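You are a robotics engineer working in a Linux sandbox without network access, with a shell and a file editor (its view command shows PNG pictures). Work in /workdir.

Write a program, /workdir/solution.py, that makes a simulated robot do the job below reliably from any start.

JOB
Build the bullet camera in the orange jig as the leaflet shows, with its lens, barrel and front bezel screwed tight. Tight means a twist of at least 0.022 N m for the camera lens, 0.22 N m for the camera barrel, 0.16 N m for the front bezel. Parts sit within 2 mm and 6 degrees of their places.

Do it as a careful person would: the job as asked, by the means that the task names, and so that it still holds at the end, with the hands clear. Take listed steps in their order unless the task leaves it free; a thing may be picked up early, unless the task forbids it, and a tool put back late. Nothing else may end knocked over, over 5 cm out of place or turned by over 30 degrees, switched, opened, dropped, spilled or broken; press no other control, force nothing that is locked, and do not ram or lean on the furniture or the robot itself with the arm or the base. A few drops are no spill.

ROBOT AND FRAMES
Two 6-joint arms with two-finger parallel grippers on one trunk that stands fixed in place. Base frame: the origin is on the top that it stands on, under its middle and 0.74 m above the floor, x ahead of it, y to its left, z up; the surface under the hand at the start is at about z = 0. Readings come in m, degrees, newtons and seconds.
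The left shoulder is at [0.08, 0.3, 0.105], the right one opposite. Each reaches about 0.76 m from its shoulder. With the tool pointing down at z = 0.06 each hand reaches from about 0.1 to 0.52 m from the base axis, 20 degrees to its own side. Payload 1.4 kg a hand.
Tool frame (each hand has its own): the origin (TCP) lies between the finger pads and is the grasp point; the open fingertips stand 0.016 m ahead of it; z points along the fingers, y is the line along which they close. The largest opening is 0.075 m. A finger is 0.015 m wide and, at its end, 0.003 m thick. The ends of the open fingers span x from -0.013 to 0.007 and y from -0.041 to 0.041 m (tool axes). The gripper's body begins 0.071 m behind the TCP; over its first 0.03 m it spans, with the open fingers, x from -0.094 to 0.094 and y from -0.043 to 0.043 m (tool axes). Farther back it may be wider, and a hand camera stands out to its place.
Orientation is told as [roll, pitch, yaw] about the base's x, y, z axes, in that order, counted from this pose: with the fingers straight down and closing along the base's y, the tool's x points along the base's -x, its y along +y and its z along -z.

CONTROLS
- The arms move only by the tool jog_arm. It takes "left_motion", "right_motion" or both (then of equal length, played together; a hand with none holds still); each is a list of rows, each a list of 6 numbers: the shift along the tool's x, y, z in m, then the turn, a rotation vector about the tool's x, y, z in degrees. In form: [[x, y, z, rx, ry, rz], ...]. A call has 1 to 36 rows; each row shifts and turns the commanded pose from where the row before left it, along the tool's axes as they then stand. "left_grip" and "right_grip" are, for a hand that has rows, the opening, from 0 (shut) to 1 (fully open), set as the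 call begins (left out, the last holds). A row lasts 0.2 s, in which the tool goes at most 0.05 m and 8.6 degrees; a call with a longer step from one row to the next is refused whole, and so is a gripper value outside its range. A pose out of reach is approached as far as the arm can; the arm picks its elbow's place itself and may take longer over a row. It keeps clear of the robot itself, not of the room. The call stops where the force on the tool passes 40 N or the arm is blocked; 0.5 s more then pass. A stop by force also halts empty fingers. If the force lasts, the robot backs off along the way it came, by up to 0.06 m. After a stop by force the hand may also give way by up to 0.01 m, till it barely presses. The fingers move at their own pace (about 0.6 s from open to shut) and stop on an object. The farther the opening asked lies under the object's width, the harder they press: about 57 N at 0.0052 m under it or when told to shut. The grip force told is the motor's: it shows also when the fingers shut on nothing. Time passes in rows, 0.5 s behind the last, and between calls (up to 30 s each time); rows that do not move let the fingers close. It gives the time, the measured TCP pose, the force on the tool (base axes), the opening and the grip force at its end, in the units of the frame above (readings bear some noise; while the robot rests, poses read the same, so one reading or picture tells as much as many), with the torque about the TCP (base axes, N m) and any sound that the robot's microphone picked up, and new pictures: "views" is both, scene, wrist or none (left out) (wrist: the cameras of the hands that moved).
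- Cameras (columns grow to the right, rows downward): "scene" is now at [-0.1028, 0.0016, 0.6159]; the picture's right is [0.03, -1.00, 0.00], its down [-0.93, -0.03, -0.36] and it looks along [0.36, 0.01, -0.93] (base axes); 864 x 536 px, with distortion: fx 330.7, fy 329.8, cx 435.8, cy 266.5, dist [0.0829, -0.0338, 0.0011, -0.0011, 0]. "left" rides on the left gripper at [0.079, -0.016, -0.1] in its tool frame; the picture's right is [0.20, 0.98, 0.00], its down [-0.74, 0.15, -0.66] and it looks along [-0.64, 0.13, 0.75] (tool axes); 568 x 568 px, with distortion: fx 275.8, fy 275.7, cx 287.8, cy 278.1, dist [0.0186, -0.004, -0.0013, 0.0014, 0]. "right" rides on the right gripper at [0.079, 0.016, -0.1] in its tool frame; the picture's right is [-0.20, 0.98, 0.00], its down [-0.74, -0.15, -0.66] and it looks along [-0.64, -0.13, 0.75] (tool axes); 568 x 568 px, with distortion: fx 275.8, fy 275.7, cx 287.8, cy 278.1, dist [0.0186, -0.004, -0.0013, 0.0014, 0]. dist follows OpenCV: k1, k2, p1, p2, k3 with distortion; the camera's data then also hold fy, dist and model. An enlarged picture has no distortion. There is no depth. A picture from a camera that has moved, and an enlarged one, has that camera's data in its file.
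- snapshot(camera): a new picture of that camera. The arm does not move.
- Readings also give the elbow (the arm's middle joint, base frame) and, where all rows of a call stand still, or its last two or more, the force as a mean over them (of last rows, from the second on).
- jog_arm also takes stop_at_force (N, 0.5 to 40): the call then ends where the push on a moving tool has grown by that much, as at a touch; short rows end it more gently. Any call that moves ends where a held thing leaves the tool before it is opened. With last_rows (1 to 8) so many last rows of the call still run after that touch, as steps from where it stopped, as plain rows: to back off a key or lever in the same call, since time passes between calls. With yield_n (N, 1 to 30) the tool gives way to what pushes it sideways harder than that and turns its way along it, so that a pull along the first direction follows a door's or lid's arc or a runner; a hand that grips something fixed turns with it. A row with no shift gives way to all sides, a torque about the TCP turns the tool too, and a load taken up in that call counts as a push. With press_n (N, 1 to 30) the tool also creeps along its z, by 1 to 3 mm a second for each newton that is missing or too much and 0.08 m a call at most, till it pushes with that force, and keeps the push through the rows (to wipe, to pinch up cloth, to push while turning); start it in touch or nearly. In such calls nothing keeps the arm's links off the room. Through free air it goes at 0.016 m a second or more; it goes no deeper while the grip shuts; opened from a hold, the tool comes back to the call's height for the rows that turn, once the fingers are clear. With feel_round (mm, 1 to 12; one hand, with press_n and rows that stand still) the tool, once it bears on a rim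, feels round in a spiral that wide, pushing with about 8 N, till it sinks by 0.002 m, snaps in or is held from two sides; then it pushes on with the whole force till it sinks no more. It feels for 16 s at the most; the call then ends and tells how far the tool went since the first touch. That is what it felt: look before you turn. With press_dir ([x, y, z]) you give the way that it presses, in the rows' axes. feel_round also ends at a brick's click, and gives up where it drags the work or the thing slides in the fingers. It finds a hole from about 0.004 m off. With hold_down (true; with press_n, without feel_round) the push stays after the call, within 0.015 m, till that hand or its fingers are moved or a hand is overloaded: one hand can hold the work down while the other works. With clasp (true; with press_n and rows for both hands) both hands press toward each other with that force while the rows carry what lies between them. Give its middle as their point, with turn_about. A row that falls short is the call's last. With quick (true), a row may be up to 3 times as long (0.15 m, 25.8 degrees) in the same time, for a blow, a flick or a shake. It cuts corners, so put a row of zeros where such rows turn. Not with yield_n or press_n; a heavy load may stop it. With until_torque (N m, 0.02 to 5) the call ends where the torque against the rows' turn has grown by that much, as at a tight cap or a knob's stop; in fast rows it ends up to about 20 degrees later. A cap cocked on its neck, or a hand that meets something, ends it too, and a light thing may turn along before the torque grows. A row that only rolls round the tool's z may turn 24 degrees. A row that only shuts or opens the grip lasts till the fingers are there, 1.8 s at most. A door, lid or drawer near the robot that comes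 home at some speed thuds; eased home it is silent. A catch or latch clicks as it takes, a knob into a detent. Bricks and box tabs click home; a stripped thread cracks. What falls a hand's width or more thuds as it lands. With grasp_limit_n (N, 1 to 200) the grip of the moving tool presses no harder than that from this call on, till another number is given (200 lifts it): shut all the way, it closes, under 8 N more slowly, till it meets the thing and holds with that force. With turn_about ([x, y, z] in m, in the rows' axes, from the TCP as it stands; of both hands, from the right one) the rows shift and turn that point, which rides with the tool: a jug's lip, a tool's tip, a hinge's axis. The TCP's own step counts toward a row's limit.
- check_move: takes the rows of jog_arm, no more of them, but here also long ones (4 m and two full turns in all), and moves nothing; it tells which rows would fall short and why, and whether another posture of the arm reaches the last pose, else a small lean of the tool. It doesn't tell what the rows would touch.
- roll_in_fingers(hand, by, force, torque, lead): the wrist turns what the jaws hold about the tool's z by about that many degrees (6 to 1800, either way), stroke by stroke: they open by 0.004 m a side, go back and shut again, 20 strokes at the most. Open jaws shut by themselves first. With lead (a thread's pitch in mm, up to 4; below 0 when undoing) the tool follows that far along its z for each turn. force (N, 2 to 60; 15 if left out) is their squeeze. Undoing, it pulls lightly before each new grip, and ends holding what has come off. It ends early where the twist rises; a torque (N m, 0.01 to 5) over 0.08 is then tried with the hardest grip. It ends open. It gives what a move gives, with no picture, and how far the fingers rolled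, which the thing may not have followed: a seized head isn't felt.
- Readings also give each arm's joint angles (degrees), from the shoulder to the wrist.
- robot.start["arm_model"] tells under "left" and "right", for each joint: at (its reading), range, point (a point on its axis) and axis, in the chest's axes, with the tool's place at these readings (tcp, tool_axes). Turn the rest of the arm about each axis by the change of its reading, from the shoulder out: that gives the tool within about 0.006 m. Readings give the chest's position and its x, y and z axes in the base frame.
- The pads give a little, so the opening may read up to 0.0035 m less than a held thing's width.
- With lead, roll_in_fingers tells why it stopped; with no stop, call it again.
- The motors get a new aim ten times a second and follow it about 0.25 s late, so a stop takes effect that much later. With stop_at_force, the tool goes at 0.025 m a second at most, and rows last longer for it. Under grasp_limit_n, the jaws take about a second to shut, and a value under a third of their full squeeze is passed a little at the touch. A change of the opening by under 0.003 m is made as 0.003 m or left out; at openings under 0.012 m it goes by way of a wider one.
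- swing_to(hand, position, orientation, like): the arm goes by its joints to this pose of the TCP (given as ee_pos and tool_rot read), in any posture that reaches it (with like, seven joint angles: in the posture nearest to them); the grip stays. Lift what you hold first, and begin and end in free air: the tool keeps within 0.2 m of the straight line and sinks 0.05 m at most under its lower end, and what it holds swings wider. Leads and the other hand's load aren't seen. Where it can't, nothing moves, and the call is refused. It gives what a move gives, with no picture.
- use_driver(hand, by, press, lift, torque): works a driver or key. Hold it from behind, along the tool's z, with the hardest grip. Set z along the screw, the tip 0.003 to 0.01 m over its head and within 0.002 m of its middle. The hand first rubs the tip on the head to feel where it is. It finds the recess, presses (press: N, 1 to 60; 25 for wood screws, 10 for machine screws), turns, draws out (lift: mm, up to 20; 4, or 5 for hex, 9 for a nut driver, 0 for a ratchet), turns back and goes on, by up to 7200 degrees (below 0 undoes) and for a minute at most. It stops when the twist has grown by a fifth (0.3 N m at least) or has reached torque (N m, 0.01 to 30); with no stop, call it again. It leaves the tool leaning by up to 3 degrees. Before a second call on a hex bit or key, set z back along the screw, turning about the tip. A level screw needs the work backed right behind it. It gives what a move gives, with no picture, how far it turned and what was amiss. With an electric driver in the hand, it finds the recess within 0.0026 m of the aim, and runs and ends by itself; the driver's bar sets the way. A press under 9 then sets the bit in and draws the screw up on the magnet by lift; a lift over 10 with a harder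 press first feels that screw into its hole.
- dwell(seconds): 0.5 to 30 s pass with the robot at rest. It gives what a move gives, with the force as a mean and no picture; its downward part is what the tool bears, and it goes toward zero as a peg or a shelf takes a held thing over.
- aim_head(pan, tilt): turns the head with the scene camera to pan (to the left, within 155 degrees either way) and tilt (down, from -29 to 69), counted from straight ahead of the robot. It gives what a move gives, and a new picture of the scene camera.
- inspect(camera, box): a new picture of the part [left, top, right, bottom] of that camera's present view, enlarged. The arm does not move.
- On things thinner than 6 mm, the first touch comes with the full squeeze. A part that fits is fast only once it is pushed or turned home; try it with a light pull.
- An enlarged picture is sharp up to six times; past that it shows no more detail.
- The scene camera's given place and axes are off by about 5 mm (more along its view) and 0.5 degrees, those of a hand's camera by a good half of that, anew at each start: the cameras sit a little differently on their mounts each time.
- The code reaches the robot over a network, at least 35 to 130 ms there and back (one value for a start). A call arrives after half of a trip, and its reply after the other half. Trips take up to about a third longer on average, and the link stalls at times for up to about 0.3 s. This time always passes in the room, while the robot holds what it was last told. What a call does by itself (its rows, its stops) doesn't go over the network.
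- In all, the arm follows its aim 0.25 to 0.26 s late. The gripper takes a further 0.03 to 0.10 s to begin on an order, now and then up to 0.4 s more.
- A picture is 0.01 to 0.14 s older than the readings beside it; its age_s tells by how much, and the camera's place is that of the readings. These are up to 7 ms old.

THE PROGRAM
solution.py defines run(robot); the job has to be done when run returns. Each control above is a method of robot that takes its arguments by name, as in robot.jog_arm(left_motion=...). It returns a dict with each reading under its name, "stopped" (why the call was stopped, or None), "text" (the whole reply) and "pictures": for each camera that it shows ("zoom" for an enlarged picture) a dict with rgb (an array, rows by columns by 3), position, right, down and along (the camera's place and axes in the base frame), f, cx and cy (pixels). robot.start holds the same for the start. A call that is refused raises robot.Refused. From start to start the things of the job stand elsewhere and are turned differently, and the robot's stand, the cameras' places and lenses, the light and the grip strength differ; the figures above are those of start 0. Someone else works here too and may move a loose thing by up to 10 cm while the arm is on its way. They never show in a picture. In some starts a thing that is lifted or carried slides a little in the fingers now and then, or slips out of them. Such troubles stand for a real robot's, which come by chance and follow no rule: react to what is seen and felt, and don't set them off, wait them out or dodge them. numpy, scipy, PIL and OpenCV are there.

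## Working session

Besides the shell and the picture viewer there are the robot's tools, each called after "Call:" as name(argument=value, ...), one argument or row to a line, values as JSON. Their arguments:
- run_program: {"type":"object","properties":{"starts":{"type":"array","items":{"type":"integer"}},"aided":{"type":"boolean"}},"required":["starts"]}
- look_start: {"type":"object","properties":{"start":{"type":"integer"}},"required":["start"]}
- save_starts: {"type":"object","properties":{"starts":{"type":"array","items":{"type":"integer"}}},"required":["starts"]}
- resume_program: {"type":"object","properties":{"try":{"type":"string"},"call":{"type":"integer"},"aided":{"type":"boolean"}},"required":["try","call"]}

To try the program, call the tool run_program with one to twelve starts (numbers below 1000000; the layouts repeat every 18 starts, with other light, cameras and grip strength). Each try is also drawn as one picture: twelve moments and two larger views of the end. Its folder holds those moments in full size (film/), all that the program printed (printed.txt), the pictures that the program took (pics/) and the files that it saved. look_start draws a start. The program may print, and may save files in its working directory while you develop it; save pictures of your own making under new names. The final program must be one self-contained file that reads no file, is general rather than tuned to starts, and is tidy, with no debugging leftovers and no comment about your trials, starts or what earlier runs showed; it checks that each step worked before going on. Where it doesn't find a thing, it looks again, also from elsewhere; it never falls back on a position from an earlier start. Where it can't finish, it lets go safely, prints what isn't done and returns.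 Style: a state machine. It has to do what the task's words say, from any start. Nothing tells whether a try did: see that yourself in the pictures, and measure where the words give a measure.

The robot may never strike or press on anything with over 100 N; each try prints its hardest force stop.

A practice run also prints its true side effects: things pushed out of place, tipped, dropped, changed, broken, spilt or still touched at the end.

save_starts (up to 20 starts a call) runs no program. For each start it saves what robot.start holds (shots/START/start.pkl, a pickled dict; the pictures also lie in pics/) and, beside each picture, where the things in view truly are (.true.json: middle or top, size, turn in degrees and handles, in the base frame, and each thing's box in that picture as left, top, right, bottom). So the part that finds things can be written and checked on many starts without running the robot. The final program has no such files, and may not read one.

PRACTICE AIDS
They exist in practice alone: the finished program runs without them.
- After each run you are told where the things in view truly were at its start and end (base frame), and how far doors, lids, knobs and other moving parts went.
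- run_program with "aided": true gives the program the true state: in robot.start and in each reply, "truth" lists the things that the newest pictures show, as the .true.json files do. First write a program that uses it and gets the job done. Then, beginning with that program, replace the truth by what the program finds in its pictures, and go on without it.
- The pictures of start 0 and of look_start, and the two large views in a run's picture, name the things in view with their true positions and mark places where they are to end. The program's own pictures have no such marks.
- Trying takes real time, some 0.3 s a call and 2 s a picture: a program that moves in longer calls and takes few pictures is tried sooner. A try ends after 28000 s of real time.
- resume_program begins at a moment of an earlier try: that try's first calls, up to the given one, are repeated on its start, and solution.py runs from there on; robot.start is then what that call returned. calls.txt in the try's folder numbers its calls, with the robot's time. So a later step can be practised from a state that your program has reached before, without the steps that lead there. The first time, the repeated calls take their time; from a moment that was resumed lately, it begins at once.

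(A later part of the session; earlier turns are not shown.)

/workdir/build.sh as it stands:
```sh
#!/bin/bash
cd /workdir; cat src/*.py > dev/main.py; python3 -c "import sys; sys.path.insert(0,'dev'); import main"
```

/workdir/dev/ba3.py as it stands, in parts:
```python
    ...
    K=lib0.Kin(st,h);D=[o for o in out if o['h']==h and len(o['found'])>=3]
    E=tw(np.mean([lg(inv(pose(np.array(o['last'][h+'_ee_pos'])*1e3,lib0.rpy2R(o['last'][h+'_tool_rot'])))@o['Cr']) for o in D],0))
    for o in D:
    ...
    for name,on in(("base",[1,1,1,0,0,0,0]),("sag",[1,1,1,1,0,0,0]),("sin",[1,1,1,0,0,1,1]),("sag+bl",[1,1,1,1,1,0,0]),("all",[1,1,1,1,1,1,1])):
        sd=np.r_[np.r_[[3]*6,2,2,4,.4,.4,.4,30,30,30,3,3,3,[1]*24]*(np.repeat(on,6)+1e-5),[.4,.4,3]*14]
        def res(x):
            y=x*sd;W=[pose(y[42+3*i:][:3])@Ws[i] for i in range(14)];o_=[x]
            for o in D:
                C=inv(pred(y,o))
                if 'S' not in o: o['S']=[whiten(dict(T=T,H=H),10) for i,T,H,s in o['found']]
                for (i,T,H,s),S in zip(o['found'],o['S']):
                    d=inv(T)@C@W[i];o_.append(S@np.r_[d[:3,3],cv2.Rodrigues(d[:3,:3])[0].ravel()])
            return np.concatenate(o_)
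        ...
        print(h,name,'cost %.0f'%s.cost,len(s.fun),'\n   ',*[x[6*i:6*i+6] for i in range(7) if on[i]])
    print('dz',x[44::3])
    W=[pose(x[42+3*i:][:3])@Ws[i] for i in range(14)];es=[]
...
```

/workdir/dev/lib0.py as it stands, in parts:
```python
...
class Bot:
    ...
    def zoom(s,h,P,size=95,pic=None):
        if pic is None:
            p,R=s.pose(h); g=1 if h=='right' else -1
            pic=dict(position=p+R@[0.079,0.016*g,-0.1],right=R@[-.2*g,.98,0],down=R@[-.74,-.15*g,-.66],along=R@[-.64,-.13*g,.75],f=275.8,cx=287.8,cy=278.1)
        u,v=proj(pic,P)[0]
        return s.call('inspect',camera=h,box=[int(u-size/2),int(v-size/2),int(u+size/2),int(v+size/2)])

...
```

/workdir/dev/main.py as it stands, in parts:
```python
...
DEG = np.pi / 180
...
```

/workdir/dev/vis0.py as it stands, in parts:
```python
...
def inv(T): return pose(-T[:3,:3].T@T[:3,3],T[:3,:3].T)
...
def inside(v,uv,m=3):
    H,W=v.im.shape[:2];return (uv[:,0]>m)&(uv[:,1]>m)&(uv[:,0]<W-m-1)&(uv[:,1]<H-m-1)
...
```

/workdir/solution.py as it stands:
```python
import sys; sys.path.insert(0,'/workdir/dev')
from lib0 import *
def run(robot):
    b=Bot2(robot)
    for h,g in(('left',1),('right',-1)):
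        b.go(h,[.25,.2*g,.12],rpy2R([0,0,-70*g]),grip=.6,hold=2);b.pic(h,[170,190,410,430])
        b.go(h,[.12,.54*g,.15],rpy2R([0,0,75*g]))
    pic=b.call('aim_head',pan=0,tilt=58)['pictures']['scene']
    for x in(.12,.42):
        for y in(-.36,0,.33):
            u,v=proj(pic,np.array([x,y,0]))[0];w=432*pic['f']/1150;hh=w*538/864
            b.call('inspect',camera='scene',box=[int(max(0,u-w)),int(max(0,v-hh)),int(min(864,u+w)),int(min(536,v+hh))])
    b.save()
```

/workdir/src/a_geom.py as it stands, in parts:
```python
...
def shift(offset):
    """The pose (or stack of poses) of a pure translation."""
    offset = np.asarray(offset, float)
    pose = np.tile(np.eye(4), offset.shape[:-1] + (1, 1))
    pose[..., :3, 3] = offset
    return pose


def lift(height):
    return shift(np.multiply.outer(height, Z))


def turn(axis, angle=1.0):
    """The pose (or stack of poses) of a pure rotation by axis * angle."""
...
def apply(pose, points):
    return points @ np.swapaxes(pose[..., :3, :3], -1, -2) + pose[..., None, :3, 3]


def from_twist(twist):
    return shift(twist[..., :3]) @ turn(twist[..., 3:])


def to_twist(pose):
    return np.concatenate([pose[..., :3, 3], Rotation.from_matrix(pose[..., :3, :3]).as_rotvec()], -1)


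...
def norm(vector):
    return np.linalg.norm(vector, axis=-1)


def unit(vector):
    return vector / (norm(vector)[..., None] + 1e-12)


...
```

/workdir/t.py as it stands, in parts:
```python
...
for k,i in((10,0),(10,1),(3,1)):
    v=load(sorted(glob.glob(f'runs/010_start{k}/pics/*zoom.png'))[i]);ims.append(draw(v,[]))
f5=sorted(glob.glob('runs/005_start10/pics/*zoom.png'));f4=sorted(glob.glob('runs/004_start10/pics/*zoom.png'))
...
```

View /tmp/m.png

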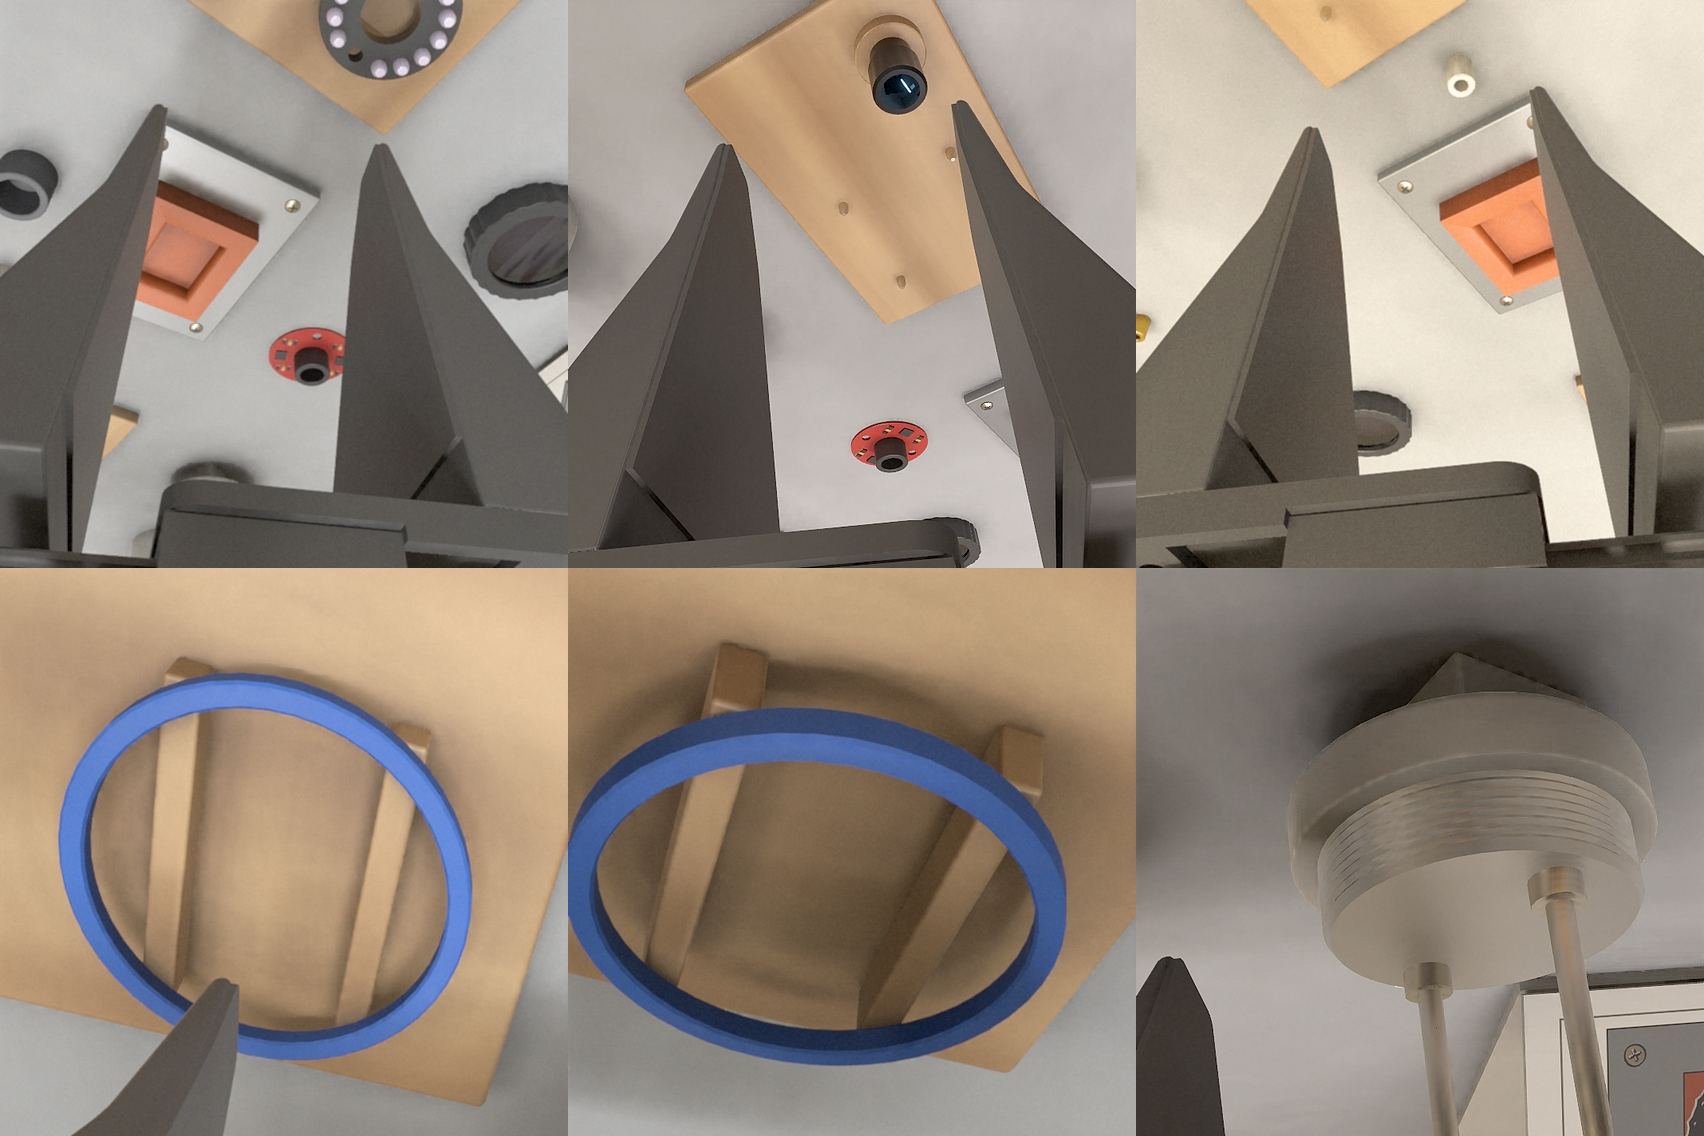

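```bash
cd /workdir && cat > src/b1_shape.py <<'E'

# ---------------------------------------------------------------- shapes

class Shape:
    """A thing's edges, solids and colours in its own axes, z up from its foot."""

    def __init__(self):
        self.edges = np.zeros((0, 2, 3))
        self.skin = np.zeros((0, 3))
        self.flanks, self.tubes, self.hulls, self.paints = [], [], [], []

    @property
    def middle(self):
        return (self.skin.min(0) + self.skin.max(0)) / 2

    @property
    def radius(self):
        return norm(self.skin - self.middle).max()

    @property
    def height(self):
        return self.skin[:, 2].max()

    @staticmethod
    def ring(radius, z, at=(0, 0), count=16):
        angle = np.arange(count) * 2 * np.pi / count
        return np.c_[at[0] + radius * np.cos(angle), at[1] + radius * np.sin(angle), np.full(count, z)]

    def _add_edges(self, points, tangents):
        self.edges = np.concatenate([self.edges, np.stack(np.broadcast_arrays(points, tangents), 1)])
        return self

    def circle(self, radius, z, at=(0, 0), count=48):
        return self._add_edges(self.ring(radius, z, at, count), np.cross(Z, self.ring(1, 0, count=count)))

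    def line(self, corners, count=8):
        for start, end in zip(np.array(corners[:-1], float), np.array(corners[1:], float)):
            self._add_edges(start + np.linspace(0.1, 0.9, count)[:, None] * (end - start), unit(end - start))
        return self

    def rectangle(self, half, z, at=(0, 0), count=8):
        signs = (1, 1), (-1, 1), (-1, -1), (1, -1), (1, 1)
        return self.line([(at[0] + a * half[0], at[1] + b * half[1], z) for a, b in signs], count)

    def tube(self, radius, low, high, bore=0, at=(0, 0), rims=(48, 48), flank=6):
        """An upright tube, with so many edge points on its two rims and on each flank."""
        for z, count in zip((low, high), rims):
            for rim in filter(None, (radius, bore)):
                self.circle(rim, z, at, count)
        self.tubes.append((np.array(at), radius, bore, low, high))
        self.flanks.append((np.array(at), radius, low + (high - low) * np.linspace(0.1, 0.9, flank)))
        levels = np.linspace(low, high, 2 + int((high - low) / 6))
        self.skin = np.vstack([self.skin] + [self.ring(radius, z, at, 4 * int(2 + radius / 4)) for z in levels])
        return self

    def hull(self, corners):
        """A convex solid without edges to look for."""
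        self.hulls.append(np.unique(ConvexHull(corners).equations.round(4), axis=0))
        self.skin = np.vstack([self.skin, corners])
        return self

    def box(self, half, low, high, at=(0, 0), rims=(8, 8)):
        self.rectangle(half, low, at, rims[0]).rectangle(half, high, at, rims[1])
        return self.hull([(at[0] + a * half[0], at[1] + b * half[1], z)
                          for a in (-1, 0, 1) for b in (-1, 0, 1) for z in (low, high)])

    def paint(self, colour, *rings):
        """Notes the colour that the thing has on these rings of (radius, z)."""
        self.paints.append((colour, np.vstack([self.ring(*ring) for ring in rings])))
        return self

    def outline(self, eye):
        """The points and tangents of the edges that are seen from eye."""
        edges = [self.edges]
        for at, radius, levels in self.flanks:
            toward = eye[:2] - at
            spread = np.arccos(min(1, radius / norm(toward)))
            for angle in np.arctan2(toward[1], toward[0]) + np.array([spread, -spread]):
                points = [*(at + radius * np.array([np.cos(angle), np.sin(angle)])), 0] + levels[:, None] * Z
                edges.append(np.stack(np.broadcast_arrays(points, Z), 1))
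        edges = np.concatenate(edges)
        return edges[~self.hides(edges[:, 0], eye)].transpose(1, 0, 2)

    def hides(self, points, eye, grow=-0.12):
        """Which of the points the solids, grown by so much, hide from eye."""
        rays = eye - points + 1e-9
        hidden = np.zeros(len(points), bool)
        a = (rays[:, :2] ** 2).sum(1)
        for at, radius, bore, low, high in self.tubes:
            b, c = ((points[:, :2] - at) * rays[:, :2]).sum(1), ((points[:, :2] - at) ** 2).sum(1)
            ends = (np.array([[low - grow], [high + grow]]) - points[:, 2]) / rays[:, 2]
            root = np.sqrt(np.maximum(b * b - a * (c - (radius + grow) ** 2), 0))
            enter = np.maximum(np.maximum(ends.min(0), 0), (-b - root) / a)
            leave = np.minimum(np.minimum(ends.max(0), 1), (-b + root) / a)
            widest = np.maximum(enter * (a * enter + 2 * b), leave * (a * leave + 2 * b)) + c
            hidden |= (leave > enter) & ((widest > (bore - grow) ** 2) | (bore == 0))
        for planes in self.hulls:
            rate = rays @ planes[:, :3].T
            meet = (grow - planes[:, 3] - points @ planes[:, :3].T) / rate
            hidden |= np.where(rate > 0, meet, 1).min(1) > np.where(rate < 0, meet, 0).max(1)
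        return hidden

    def distance(self, points):
        """How far the points are at least from the solids; below zero inside."""
        result = np.full(points.shape[:-1], np.inf)
        for at, radius, bore, low, high in self.tubes:
            out = norm(points[..., :2] - at)
            across = np.maximum(out - radius, bore - out) if bore else out - radius
            along = np.maximum(low - points[..., 2], points[..., 2] - high)
            result = np.minimum(result, np.maximum(across, along))
        for planes in self.hulls:
            result = np.minimum(result, (points @ planes[:, :3].T + planes[:, 3]).max(-1))
        return result

E
cat > src/d_vision.py <<'E'

# ---------------------------------------------------------------- pictures

@dataclass
class Fit:
    """A shape laid onto a picture: its pose in the camera's axes and how well that is known."""
    pose: np.ndarray
    information: np.ndarray
    score: float
    share_seen: float


class View:
    """An enlarged picture, in which shapes are found by their edges and colours."""
    # Hue and half its range in degrees, least and most saturation.
    HUES = {"blue": (220, 25, 0.3, 1), "green": (130, 40, 0.2, 1), "red": (0, 14, 0.3, 1),
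            "orange": (17, 12, 0.4, 1), "brass": (42, 15, 0.55, 1), "wood": (32, 14, 0.25, 0.7)}

    def __init__(self, picture, pose):
        self.focal, self.centre = picture["f"], np.array([picture["cx"], picture["cy"]])
        self.image = cv2.GaussianBlur(picture["rgb"].astype(np.float32), (0, 0), 1.0)
        self.size = np.array(self.image.shape[1::-1])
        self.pose = pose
        self._maps = {}

    def project(self, points):
        return points[..., :2] / np.maximum(points[..., 2:], 1) * self.focal + self.centre

    def shows(self, pixels, margin=3):
        return ((pixels > margin) & (pixels < self.size - 1 - margin)).all(-1)

    def maps(self, step):
        """Edge directions and colours of the picture shrunk by step."""
        if step not in self._maps:
            image = cv2.resize(self.image, None, fx=1 / step, fy=1 / step, interpolation=cv2.INTER_AREA)
            dx, dy = (cv2.Sobel(np.log(image + 25), -1, *order) / 8 for order in ((1, 0), (0, 1)))
            xx, xy, yy = (cv2.GaussianBlur(term.sum(2), (0, 0), 0.6) for term in (dx * dx, dx * dy, dy * dy))
            power = xx + yy + 0.03 ** 2
            hue, saturation, value = cv2.split(cv2.cvtColor(image, cv2.COLOR_RGB2HSV))
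            bright = np.percentile(value, 90)
            maps = {"straight": (xx - yy) / power, "slanted": 2 * xy / power, "dark": value < 0.5 * bright,
                    "pale": (value > 0.45 * bright) & (saturation < 0.27)}
            for name, (middle, width, least, most) in self.HUES.items():
                maps[name] = ((abs((hue - middle + 180) % 360 - 180) < width) & (value > 0.15 * bright)
                              & (saturation > least) & (saturation <= most))
            self._maps[step] = {name: layer.astype(np.float32) for name, layer in maps.items()}
        return self._maps[step]

    def outline(self, shape, pose):
        """The shape's edge points that face the camera, with their pixels and normals."""
        points, tangents = shape.outline(inv(pose)[:3, 3])
        pixels = self.project(apply(pose, points))
        along = unit(self.project(apply(pose, points + 0.1 * tangents)) - pixels)
        return points, pixels, along[:, ::-1] * [1, -1]

    def clear(self, points, others):
        """Which points (camera axes) are in the picture and not behind one of the (shape, pose) others."""
        result = self.shows(self.project(points))
        for shape, pose in others:
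            camera = inv(pose) @ self.pose
            result &= ~shape.hides(apply(camera, points), camera[:3, 3], grow=0.3)
        return result

    def colour_share(self, shape, pose, others=()):
        """The share of the shape's surface that has the colour it should have."""
        matches = [[1.0]]
        for colour, points in shape.paints:
            points = apply(pose, points[~shape.hides(points, inv(pose)[:3, 3])])
            column, row = (self.project(points[self.clear(points, others)]) / 2).astype(int).T
            matches.append(self.maps(2)[colour][row, column])
        return np.concatenate(matches).mean()

    def _correlate(self, name, step, pixels, weights, reach):
        """The weighted sum of a map over the pixels, for all shifts up to reach."""
        cells = np.rint((pixels + 0.5) / step - 0.5).astype(int)
        corner = cells.min(0)
        stamp = np.zeros(np.ptp(cells, axis=0)[::-1] + 1, np.float32)
        np.add.at(stamp, tuple((cells - corner).T[::-1]), weights)
        window = cv2.warpAffine(self.maps(step)[name], np.c_[np.eye(2), reach - corner],
                                tuple(np.add(stamp.shape[::-1], 2 * reach)), flags=cv2.INTER_NEAREST)
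        return cv2.matchTemplate(window, stamp, cv2.TM_CCORR)

    def slide(self, shape, pose, reach, coloured=False, count=1):
        """Slides the shape across the line of sight by up to reach; gives the best (score, pose) pairs."""
        middle = apply(pose, shape.middle)[0]
        scale = self.focal / middle[2]
        step = max(1, round(scale * np.clip(min(shape.radius / 22, reach / 4), 0.4, 2.5)))
        cells = int(reach * scale / step) + 1
        _, pixels, normals = self.outline(shape, pose)
        across, down = normals.T
        score = (self._correlate("straight", step, pixels, across ** 2 - down ** 2, cells)
                 + self._correlate("slanted", step, pixels, 2 * across * down, cells)) / len(pixels)
        for colour, points in shape.paints if coloured else ():
            points = points[~shape.hides(points, inv(pose)[:3, 3])]
            if len(points):
                share = self._correlate(colour, step, self.project(apply(pose, points)), 1 / len(points), cells)
                score *= 0.5 + 0.5 * share
        peaks = np.argwhere(score >= cv2.dilate(score, np.ones((5, 5))))
        results = []
        for row, column in peaks[np.argsort(-score[tuple(peaks.T)])[:count]]:
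            moved = middle + np.array([column - cells, row - cells, 0]) * step / scale
            results.append((score[row, column], shift(moved - middle) @ pose))
        return results

    def _nearest_edges(self, pixels, normals, width):
        """How far along its normal each pixel is from an edge, and how sure that edge is."""
        steps = np.arange(-int(2 * width + 3), int(2 * width + 3) + 1)
        profile = 0
        for aside in (-2, 0, 2):
            spots = (pixels + aside * normals[:, ::-1] * [1, -1])[:, None] + steps[:, None] * normals[:, None]
            profile = profile + cv2.remap(self.image, spots.astype(np.float32), None, cv2.INTER_LINEAR,
                                          borderMode=cv2.BORDER_REPLICATE) / 3
        slope = norm(profile[:, 2:] - profile[:, :-2]) / 2
        before, here, after = slope[:, :-2], slope[:, 1:-1], slope[:, 2:]
        offset = steps[2:-2] + np.clip((before - after) / np.minimum(2 * (before + after - 2 * here), -1e-9),
                                       -0.5, 0.5)
        contrast = here / (profile[:, 2:-2].mean(2) + 25) * ((here > before) & (here >= after))
        sureness = contrast ** 2 / (contrast ** 2 + 0.02 ** 2) * (contrast > 0.01)
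        best = (sureness * contrast ** 0.3 * np.exp(-0.5 * (offset / width) ** 2)).argmax(1)
        return offset[np.arange(len(best)), best], sureness[np.arange(len(best)), best]

    def refine(self, shape, pose, covariance, others=(), reach=1.5):
        """Draws the shape's edges onto those of the picture, from a pose up to reach off."""
        start, prior = pose, inv(covariance)
        scale = self.focal / apply(pose, shape.middle)[0, 2]
        finest = max(1.5, 0.2 * scale)
        for width in [*np.geomspace(max(reach * scale, finest), finest, 5), finest]:
            points, pixels, normals = self.outline(shape, pose)
            seen = self.clear(apply(pose, points), others)
            if seen.sum() < 12:
                return Fit(start, prior, 0, 0)
            points, pixels, normals = points[seen], pixels[seen], normals[seen]
            offset, sureness = self._nearest_edges(pixels, normals, width)
            for _ in range(3):
                placed = apply(pose, points)
                error = offset + ((pixels - self.project(placed)) * normals).sum(1)
                pull = np.c_[normals, -(normals * placed[:, :2]).sum(1) / placed[:, 2]]
                pull = pull * self.focal / placed[:, 2:] @ pose[:3, :3]
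                jacobian = np.c_[pull, np.cross(points, pull)]
                weight = sureness / (1 + (2 * error / width) ** 2) ** 2 * (3 / finest) ** 2
                information = jacobian.T @ (jacobian * weight[:, None])
                pose = pose @ from_twist(np.linalg.solve(
                    information + prior, jacobian.T @ (weight * error) + prior @ to_twist(inv(pose) @ start)))
        score = np.mean(np.exp(-(error / finest) ** 2) * np.minimum(1, 2 * sureness))
        return Fit(pose, information, score, seen.mean())

E
sed -n '/^def search/,/return d/p' dev/vis0.py | head -3; ls runs/009_start10/pics | head -40 | tr '\n' ' '; cat runs/009_start10/solution.py
```

```text
def search(v,uv,n,w):
    W=int(w*2+2);o=np.arange(-W-1,W+2,dtype=np.float32);t=np.c_[-n[:,1],n[:,0]]
    prof=0
000_left.json 000_left.png 000_right.json 000_right.png 000_scene.json 000_scene.png 002_scene.json 002_scene.png 007_zoom.json 007_zoom.png 008_zoom.json 008_zoom.png 014_zoom.json 014_zoom.png 015_zoom.json 015_zoom.png 021_zoom.json 021_zoom.png 022_zoom.json 022_zoom.png 027_zoom.json 027_zoom.png 029_zoom.json 029_zoom.png 032_zoom.json 032_zoom.png 034_zoom.json 034_zoom.png import sys; sys.path.insert(0,'/workdir/dev')
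from lib0 import *
def run(robot):
    b=Bot2(robot); h='right'; K=b.K[h]
    b.sync('left',[.25,.45,.14],[0,0,30])
    pic=b.call('aim_head',pan=-15,tilt=40)['pictures']['scene']
    eye=pic['position']
    for ax in (1,-1,0,3):
        best=None
        rng=np.random.default_rng(0)
        for i in range(300):
            p=np.array([rng.uniform(.15,.4),rng.uniform(-.3,0.1),rng.uniform(.2,.4)]);d=eye-p;d/=np.linalg.norm(d)
            z=np.cross(d,rng.normal(size=3));z/=np.linalg.norm(z)
            if abs(ax)==1: y=d*ax;x=np.cross(y,z)
            else: x=d*(1 if ax==0 else -1);y=np.cross(z,x)
            q=K.ik(p,np.c_[x,y,z])
            if b.ok(q,6) and z[2]<.1: best=(p,np.c_[x,y,z]);break
        if best is None: continue
        b.moveq(h,np.radians([20,0,70,20,90,0]));b.moveq(h,q);b.call('dwell',seconds=1)
        p,R=b.pose(h);b.p(p,R)
        b.zoom('scene',p-R[:,2]*.09-R[:,0]*.01,300,pic);b.log[-1][2]['tool']=b.q(h);b.zoom('scene',p-R[:,2]*.02,110,pic);b.log[-1][2]['tool']=b.q(h)
    b.moveq(h,np.radians([20,0,70,20,90,0]));b.go(h,[.3,-.3,.13],rpy2R([0,0,0]))
    for g in (1,.62,.25,0):
        b.moveq(h,b.qc[h],grip=g,hold=4);b.pic(h,[170,170,410,410])
    b.save()
```

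```bash
cd /workdir && ./build.sh && cat > dev/util.py <<'E'
import sys,json,glob,pickle,os,time; sys.path.insert(0,'/workdir/dev')
from main import *
import main
np.set_printoptions(precision=2,suppress=True,linewidth=200)
def loadpic(path):
    d=json.load(open(path[:-4]+'.json'));d['rgb']=cv2.imread(path)[...,::-1].copy();return d
def campose(d):
    T=shift(np.array(d['position'])*1e3);T[:3,:3]=Rotation.from_matrix(np.array([d['right'],d['down'],d['along']]).T).as_matrix();return T
def load(path):
    d=loadpic(path);return View(d,campose(d))
def draw(v,items,scale=1,crop=False,others=()):
    im=cv2.resize((255*(np.clip(v.image[...,::-1],0,255)/255)**.7).astype(np.uint8),None,fx=scale,fy=scale,interpolation=cv2.INTER_CUBIC)
    for M,T in items:
        P,uv,n=v.outline(M,T)
        if not len(P): continue
        ok=v.clear(apply(T,P),others);w=max(1.5,.2*v.focal/T[2,3]);d,st=v._nearest_edges(uv,n,w)
        for p,g,o in zip(uv,(abs(d)<w*.8)&(st>.2),ok): cv2.circle(im,tuple(int(x) for x in np.clip((p+.5)*scale-.5,-1e4,1e4)*16),16,(255,128,0) if not o else(0,255,0) if g else(0,0,255),-1,cv2.LINE_AA,4)
    if crop:
        c=(uv.min(0)+uv.max(0))/2*scale;s=min(1500,int((uv.max(0)-uv.min(0)).max()*scale*1.3)+10);im=cv2.getRectSubPix(im,(s,s),tuple(c))
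    return im
def montage(ims,cols,w,out='/tmp/m.png',labels=None):
    ims=[cv2.resize(i,(w,int(i.shape[0]*w/i.shape[1])),interpolation=cv2.INTER_AREA if w<i.shape[1] else cv2.INTER_CUBIC) for i in ims];h=max(i.shape[0] for i in ims)
    ims=[cv2.copyMakeBorder(i,0,h-i.shape[0],0,0,cv2.BORDER_CONSTANT) for i in ims]
    for i,l in zip(ims,labels or []): cv2.putText(i,l,(3,14),0,0.45,(0,0,0),3);cv2.putText(i,l,(3,14),0,0.45,(0,255,255),1)
    while len(ims)%cols: ims.append(np.zeros_like(ims[0]))
    cv2.imwrite(out,np.vstack([np.hstack(ims[i:i+cols]) for i in range(0,len(ims),cols)]))
U=np.array([1,1,1,DEG,DEG,DEG])
E
cat > dev/fingerfit.py <<'E'
from util import *
from scipy.optimize import least_squares
from types import SimpleNamespace as NS
def mount(s):
    T=shift([78.6,-16.35*s,-99.5]);T[:3,:3]=Rotation.from_matrix(np.array([[.203*s,.979,0],[-.7384,.153*s,-.6568],[-.643,.133*s,.754]]).T).as_matrix();return T
def fingers(p,w):
    S=Shape()
    for s in(-1,1):
        f=lambda c:(np.array(c,float)+[0,w/2,0])*[1,s,1]
        S.line(f([(p.tx,0,p.zt),(p.b0,0,p.zt2)]),4).line(f([(p.b0,0,p.zt2),(p.b1,0,0),(p.b2,p.y2,-25)]),10)
        S.line(f([(p.fx,p.f0,14),(p.fx,p.f1,p.zk),(p.fx,p.f2,-30)]),12).line(f([(p.fx,.3,p.zt3),(p.fx,2.0,p.zt3)]),2)
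    return S
p=dict(tx=5,zt=15.5,zt2=15.5,zt3=15.5,b0=-6,b1=-17,b2=-37.5,y2=0,fx=7,f0=2.5,f1=6,zk=-12.7,f2=12)
D=[];M=[]
for k in range(18):
    log=pickle.load(open(f'runs/010_start{k}/log.pkl','rb'));L=[l for l in log if l[0]=='inspect']
    for i,(h,s) in enumerate((('left',1),('right',-1))):
        v=load(sorted(glob.glob(f'runs/010_start{k}/pics/*zoom.png'))[i]);l=L[i][2]['last'];D.append((v,l[h+'_width']*1e3,len(M)))
        T=shift(np.array(l[h+'_ee_pos'])*1e3);T[:3,:3]=Rotation.from_euler('xyz',l[h+'_tool_rot'],degrees=True).as_matrix()@np.diag([-1,1,-1.])
        M.append([inv(mount(s)),inv(mount(s)),inv(T)@v.pose])
L=[l for l in pickle.load(open('runs/009_start10/log.pkl','rb')) if l[0]=='inspect'][-4:]
for l,f in list(zip(L,sorted(glob.glob('runs/009_start10/pics/*zoom.png'))[-4:]))[:3]: D+=[(load(f),l[2]['last']['right_width']*1e3,21)]*3
print([round(d[1],1) for d in D])
cov=np.diag((np.array([3,3,3,.5,.5,.5])*U)**2)
for v,w,j in D[:36]:
    S=fingers(NS(**p),w);S.skin=S.edges[:,0];T=v.slide(S,M[j][0],8)[0][1];M[j][0]=v.refine(S,T,cov).pose
keys=[k for k in p if k not in('tx',)];p0=dict(p)
for wd in(5,3,2,1.5):
    C=[]
    for v,w,j in D:
        P,uv,n=v.outline(fingers(NS(**p),w),M[j][0]);d,st=v._nearest_edges(uv,n,wd);C.append((uv+d[:,None]*n,n,np.sqrt(st)/wd*3*v.shows(uv)))
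    ws=sorted({d[1] for d in D})
    def res(x):
        q=NS(**{**p,**dict(zip(keys,x))});E0=fingers(q,0).edges[:,0];sg=np.repeat([-1,1],len(E0)//2)[:,None]*Y/2;out=[(x[:len(keys)]-[p0[k] for k in keys])*[2 if k in('y2','fx') else .3 for k in keys]]
        Ts=np.array([m[0] for m in M])@from_twist(x[len(keys):].reshape(-1,6)*U)
        out.append((to_twist(np.array([m[1] for m in M])@inv(Ts))/U/[2,2,3,.25,.25,.25]).ravel())
        for (v,w,j),(g,n,st) in zip(D,C): out.append(((g-v.project(apply(Ts[j],E0+sg*w)))*n).sum(1)*st)
        return np.concatenate(out)
    s=least_squares(res,np.r_[[p[k] for k in keys],np.zeros(6*len(M))],loss='soft_l1',max_nfev=8);x=s.x
    p.update({k:round(float(a),2) for k,a in zip(keys,x)})
    for m,y in zip(M,x[len(keys):].reshape(-1,6)): m[0]=m[0]@from_twist(y*U)
    print(p,np.median(abs(s.fun)))
E=np.array([to_twist(m[1]@inv(m[0]))/U for m in M]);print(E.mean(0),E.std(0),E[20:22])
E2=np.array([to_twist(m[1]@m[2])/U for m in M]);print('reported',E2[::2].mean(0),E2[1::2].mean(0),E2.std(0),(E-E2).std(0))
montage([draw(v,[(fingers(NS(**p),w),M[j][0])],crop=True) for v,w,j in(D[0],D[7],D[-1])],3,560)
E
export OMP_NUM_THREADS=1 OPENBLAS_NUM_THREADS=1; rm -f /tmp/m.png; time python3 dev/fingerfit.py
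```

```text
[44.9, 44.9, 45.0, 45.0, 45.0, 45.0, 44.9, 44.9, 45.1, 45.1, 45.0, 45.0, 44.9, 44.9, 45.0, 45.0, 44.9, 44.9, 45.1, 45.1, 45.0, 45.0, 45.0, 45.0, 44.9, 44.9, 44.9, 44.9, 45.0, 45.0, 44.9, 44.9, 45.0, 45.0, 45.0, 45.0, 75.0, 75.0, 75.0, 47.0, 47.0, 47.0, 19.0, 19.0, 19.0]
{'tx': 5, 'zt': 15.31, 'zt2': 14.83, 'zt3': 15.03, 'b0': -5.46, 'b1': -18.49, 'b2': -40.93, 'y2': 1.46, 'fx': 5.84, 'f0': 2.97, 'f1': 7.52, 'zk': -11.68, 'f2': 14.95} 0.0997429673698135
{'tx': 5, 'zt': 14.69, 'zt2': 14.5, 'zt3': 14.56, 'b0': -4.26, 'b1': -17.2, 'b2': -40.22, 'y2': 1.61, 'fx': 6.79, 'f0': 2.97, 'f1': 7.67, 'zk': -12.55, 'f2': 14.97} 0.09987829615976353
{'tx': 5, 'zt': 14.4, 'zt2': 14.25, 'zt3': 14.28, 'b0': -4.27, 'b1': -17.08, 'b2': -40.02, 'y2': 1.58, 'fx': 6.72, 'f0': 2.91, 'f1': 7.67, 'zk': -12.84, 'f2': 14.85} 0.11005177439153649
{'tx': 5, 'zt': 14.19, 'zt2': 14.08, 'zt3': 14.1, 'b0': -4.21, 'b1': -16.92, 'b2': -39.92, 'y2': 1.58, 'fx': 6.75, 'f0': 2.87, 'f1': 7.66, 'zk': -13.0, 'f2': 14.76} 0.1271766190956589
[ 0.59  0.1  -1.28 -0.15 -0.21  0.07] [2.87 3.17 3.32 0.77 0.77 0.35] [[ 2.   -1.27 -5.24  0.    0.27 -0.  ]
 [ 0.45 -2.14  3.11 -0.12 -0.06  0.35]]
reported [ 0.04 -0.46  0.44 -0.02  0.01  0.01] [-0.08  0.27 -0.28  0.02 -0.02 -0.02] [0.31 0.43 0.44 0.06 0.06 0.06] [2.84 3.13 3.4  0.78 0.78 0.34]
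real	0m17.749s
user	0m16.844s
sys	0m0.387s
```

View /tmp/m.png

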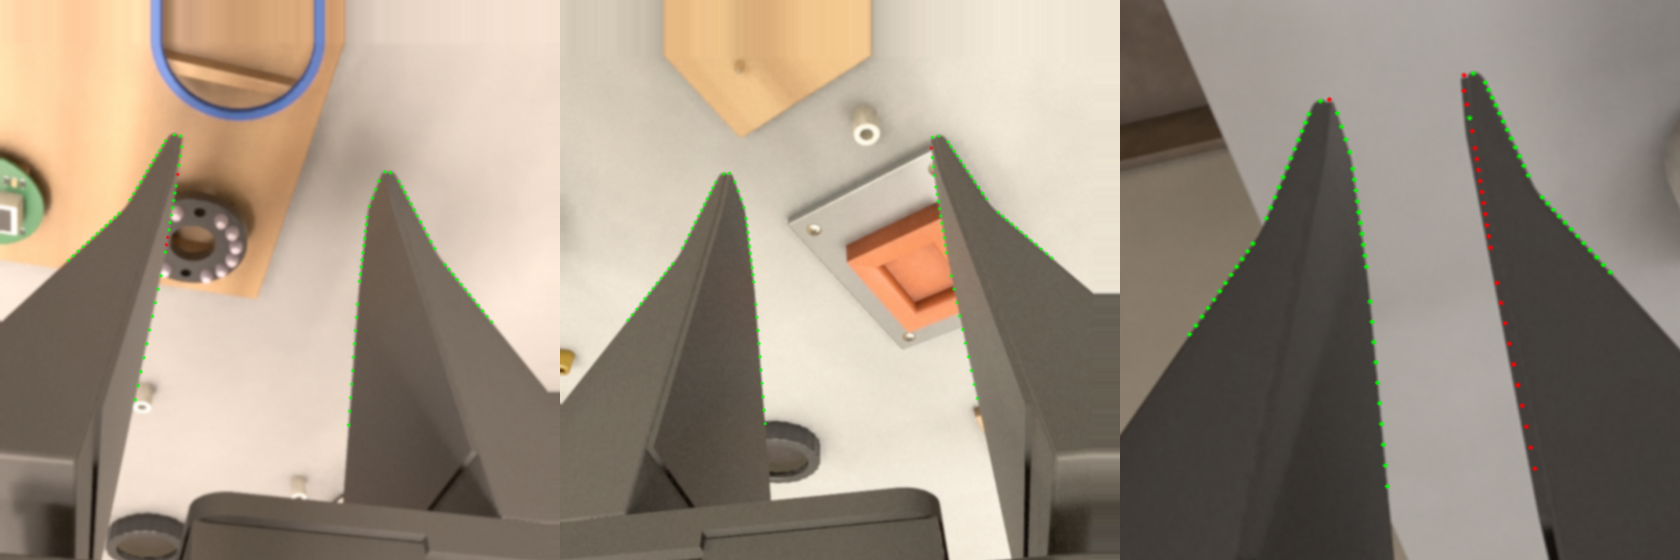

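```bash
cd /workdir && export OMP_NUM_THREADS=1 OPENBLAS_NUM_THREADS=1; cat >> dev/fingerfit.py <<'E'
print(np.c_[E[::2],E[1::2]].round(1))
v,w,j=D[0];S=fingers(NS(**p),w);S.skin=S.edges[:,0];f=v.refine(S,M[j][0],cov*100);print(np.sqrt(np.diag(inv(f.information)))/U)
E
python3 dev/fingerfit.py | tail -19; sed -e 's/d=inv(T)@C@W\[i\];o_/B=C@W[i];B[2,3]*=1+y[-1];d=inv(T)@B;o_/' -e 's/\[.4,.4,3\]\*14\]/[.4,.4,3]*14,.02]/' -e 's/for name,on in((.*$/for name,on in(("sag",[1,1,1,1,0,0,0]),):/' -e "s/print('dz',x\[44::3\])/print('f',x[-1]*100)/" dev/ba3.py > dev/ba4.py; python3 dev/ba4.py
```

```text
[[ -1.9   0.6  -4.4   0.2   0.1   0.1  -1.4   1.6  -2.9  -0.   -0.2   0. ]
 [  7.   -0.7  -4.7  -2.1  -2.1   0.1  -0.3   2.1   3.9  -0.    0.1  -0.1]
 [  1.6   1.7  -4.4   0.1  -0.1   0.2   2.6   0.2   0.7   0.4  -0.1  -0.2]
 [  1.2   2.9   1.9   0.1   0.4   0.2  -2.6   2.3  -2.1   0.2   0.   -0.1]
 [ -2.   -0.2   9.1  -0.7   0.1   0.3  -0.7   3.    2.4   0.3  -0.3  -0.1]
 [  2.3   3.    0.5  -0.2   0.2   0.2   1.7   2.3  -0.3   0.2  -0.   -0.1]
 [  2.5  -1.1  -7.2   0.    0.3   0.1  -1.6   0.9  -1.9   0.3  -0.1  -0. ]
 [ -2.5   1.4  -2.7   0.2   0.2   0.1  -1.    1.5  -0.2  -0.1  -0.1  -0.3]
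 [ -4.5  -1.1   1.   -0.1   0.1  -0.   -1.8   0.4  -2.3   0.4  -0.4   0. ]
 [  0.8   0.6  -5.8  -0.    0.2  -0.1  -1.2   2.9   3.   -0.1  -0.   -0. ]
 [  2.   -1.3  -5.2   0.    0.3  -0.    0.4  -2.1   3.1  -0.1  -0.1   0.3]
 [  0.7   1.5   0.5   0.1   0.1  -0.   -0.7   2.   -3.5  -0.2  -0.2   0.1]
 [  0.1   0.5  -2.8   0.3  -0.1   0.2  -0.5  -1.1   0.    0.   -0.2   0.2]
 [ -0.9   0.4  -2.9  -0.   -0.2   0.1   0.   -1.4  -4.7  -0.    0.2  -0.1]
 [  0.9  -1.1  -3.8   0.1   0.1  -0.1   0.7   2.3  -3.6   0.3  -0.1  -0.1]
 [  6.8  -2.   -1.6  -1.1  -1.8  -0.2  -0.7  -0.7  -2.9  -0.1   0.    0. ]
 [ 11.  -15.9   4.5  -3.9  -3.7   2.    2.3  -2.3  -1.9   0.2  -0.1  -0. ]
 [ -0.   -2.4  -2.1  -0.1   0.2   0.    1.1   2.8  -2.7  -0.   -0.1  -0.1]]
[0.05 0.03 0.11 0.05 0.1  0.08]
left sag cost 1308 1297 
    [-0.02  0.59  1.5   0.87  0.65 -0.87] [ 2.17 -2.28 -3.85 -0.16  0.19 -0.01] [ 5.73  0.29 -1.57  0.18 -1.02 -0.28] [ 0.   -0.01 -0.22  1.05  0.61  3.09]
f 0.29296742618120264
rms [0.54 0.51 0.67 0.16 0.19 0.13]
right sag cost 1252 1297 
    [-0.84 -0.05 -0.08  3.76 -2.64  0.99] [-0.21 -2.14  4.93 -0.06  0.16  0.19] [18.24 -3.23 -4.6  -0.06 -0.62  0.03] [-0.    0.05  0.08  0.72  0.54 -0.11]
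f 0.40353144968938826
rms [0.53 0.45 0.91 0.14 0.14 0.12]
```

```bash
cd /workdir && export OMP_NUM_THREADS=1 OPENBLAS_NUM_THREADS=1; python3 - <<'E'
s=open('dev/fingerfit.py').read()
s=s.replace("f([(p.tx,0,p.zt),(p.b0,0,p.zt2)]),4).line(f([(p.b0,0,p.zt2),(p.b1,0,0),","f([(p.tx,p.y0,p.zt),(p.b0,p.y0,p.zt)]),4).line(f([(p.b0,p.y0,p.zt),(p.b1,p.y0,0),").replace("zt3)","zt)").replace("zt2=15.5,zt3=15.5,","y0=0.3,")
s=s.replace("f0=2.5,f1=6,zk=-12.7,f2=12","f0=3,f1=7.7,zk=-12.3,f2=15").replace("b2=-37.5,y2=0","b2=-40,y2=1.6").replace("b0=-6","b0=-5")
s=s.replace("[-4:]))[:3]:","[-4:]))[:2]:")
s=s.replace("        for (v,w,j),(g,n,st) in zip(D,C): out","        A=to_twist(np.array([m[1] for m in M])@inv(Ts))/U;out.append(A.mean(0)/[2,2,3,.2,.2,.2]*30);out.append(((A[20:22]-[[2.2,-2.6,-3.4,-.18,.2,0],[-.3,-1.9,4.65,-.04,.14,.17]]).mean(0)*[6,6,6,30,30,30]))\n        for (v,w,j),(g,n,st) in zip(D,C): out")
s=s.replace("T=v.slide(S,M[j][0],8)[0][1];M[j][0]=v.refine(S,T,cov).pose","M[j][0]=max([v.refine(S,v.slide(S,lift(dz)@M[j][0],8)[0][1],cov,reach=.7) for dz in(-5,0,5)],key=lambda f:f.score).pose")
s=s[:s.index("print(np.c_[E[::2]")]
open('dev/fingerfit.py','w').write(s)
E
python3 dev/fingerfit.py
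```

```text
[44.9, 44.9, 45.0, 45.0, 45.0, 45.0, 44.9, 44.9, 45.1, 45.1, 45.0, 45.0, 44.9, 44.9, 45.0, 45.0, 44.9, 44.9, 45.1, 45.1, 45.0, 45.0, 45.0, 45.0, 44.9, 44.9, 44.9, 44.9, 45.0, 45.0, 44.9, 44.9, 45.0, 45.0, 45.0, 45.0, 75.0, 75.0, 75.0, 47.0, 47.0, 47.0]
{'tx': 5, 'zt': 14.64, 'y0': 0.11, 'b0': -4.13, 'b1': -17.15, 'b2': -40.21, 'y2': 1.7, 'fx': 6.91, 'f0': 3.11, 'f1': 7.81, 'zk': -12.65, 'f2': 15.01} 0.08863743668210794
{'tx': 5, 'zt': 14.36, 'y0': 0.01, 'b0': -4.01, 'b1': -16.91, 'b2': -40.18, 'y2': 1.66, 'fx': 6.91, 'f0': 2.97, 'f1': 7.71, 'zk': -12.78, 'f2': 14.9} 0.09888297458239581
{'tx': 5, 'zt': 14.69, 'y0': -0.04, 'b0': -4.35, 'b1': -17.46, 'b2': -40.89, 'y2': 1.66, 'fx': 6.6, 'f0': 2.96, 'f1': 7.62, 'zk': -12.4, 'f2': 14.99} 0.1268265957582415
{'tx': 5, 'zt': 14.53, 'y0': -0.04, 'b0': -4.24, 'b1': -17.2, 'b2': -40.6, 'y2': 1.65, 'fx': 6.72, 'f0': 2.92, 'f1': 7.6, 'zk': -12.42, 'f2': 14.97} 0.1433184082725702
[-0.06  0.07 -0.29 -0.    0.01  0.01] [2.89 1.74 3.62 0.27 0.91 0.24] [[ 1.7  -1.75 -4.55 -0.06  0.38 -0.06]
 [ 0.53 -2.55  3.63 -0.17 -0.1   0.35]]
reported [ 0.04 -0.46  0.44 -0.02  0.01  0.01] [-0.08  0.27 -0.28  0.02 -0.02 -0.02] [0.31 0.43 0.44 0.06 0.06 0.06] [3.01 1.73 3.66 0.3  0.92 0.25]
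```

```bash
cd /workdir && export OMP_NUM_THREADS=1 OPENBLAS_NUM_THREADS=1; rm -f /tmp/m.png; cat > t.py <<'E'
import sys; sys.path.insert(0,'dev')
from util import *
def rect(v,T,hx,hy,s=4):
    xs,ys=np.meshgrid(np.arange(-hx,hx,1/s),np.arange(hy,-hy,-1/s));uv=v.project(apply(inv(v.pose)@T,np.stack([xs,ys,0*xs],-1))).astype(np.float32)
    im=cv2.remap(v.image,uv,None,1)[...,::-1].astype(np.uint8).copy()
    for x in range(-hx,hx,10):
        for y in range(-hy,hy,10): cv2.circle(im,((x+hx)*s,(hy-y)*s),2 if x%50==0 and y%50==0 else 1,(255,0,0),-1)
    return im
for k in range(18):
    tr=json.load(open(f'shots/{k}/pics/000_scene.true.json'))['things']
    for l in pickle.load(open(f'runs/010_start{k}/log.pkl','rb')): tr+=l[2].get('truth',[])
    if k in(9,14): print({t['name']:(t['centre'],t['size'],t['yaw']) for t in tr if t['name'] not in[a['name'] for a in tr[:13]] and 'fuse' not in t['name'][-4:]})
    if k==9: D={t['name']:t for t in tr}
fs=sorted(glob.glob('runs/010_start9/pics/*zoom.png'))[-6:];ims=[]
for n,f,h,z in(('ribbed parts board',5,(85,80),16),('peg board',4,(75,45),15)):
    v=load(fs[f]);S=Shape().box(h,0,8,rims=(20,20));T=inv(v.pose)@shift([*np.array(D[n]['centre'][:2])*1e3,0])@turn(Z,D[n]['yaw']*DEG)
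    F=v.refine(S,v.slide(S,T,25)[0][1],np.diag((np.array([10,10,10,.5,.5,3])*U)**2));print(F.score);ims.append(rect(v,v.pose@F.pose@lift(z),90,90))
montage(ims,2,720)
E
python3 t.py
```

```text
{'ribbed parts board': ([0.318, 0.326, 0.008], [0.17, 0.16, 0.016], -97.0), 'leaflet': ([0.599, 0.153, 0.133], [0.42, 0.193, 0.265], -88.0), 'peg board': ([0.278, -0.11, 0.008], [0.15, 0.09, 0.015], -90.0)}
{'output plug': ([0.31, 0.468, 0.019], [0.016, 0.012, 0.023], -90.0), 'peg board': ([0.278, -0.26, 0.008], [0.15, 0.09, 0.015], -90.0), 'ribbed parts board': ([0.246, 0.12, 0.008], [0.17, 0.16, 0.016], -78.0), 'fuse stand': ([0.278, 0.405, 0.008], [0.16, 0.11, 0.015], -90.0)}
0.9286249183423304
0.9581297903517265
```

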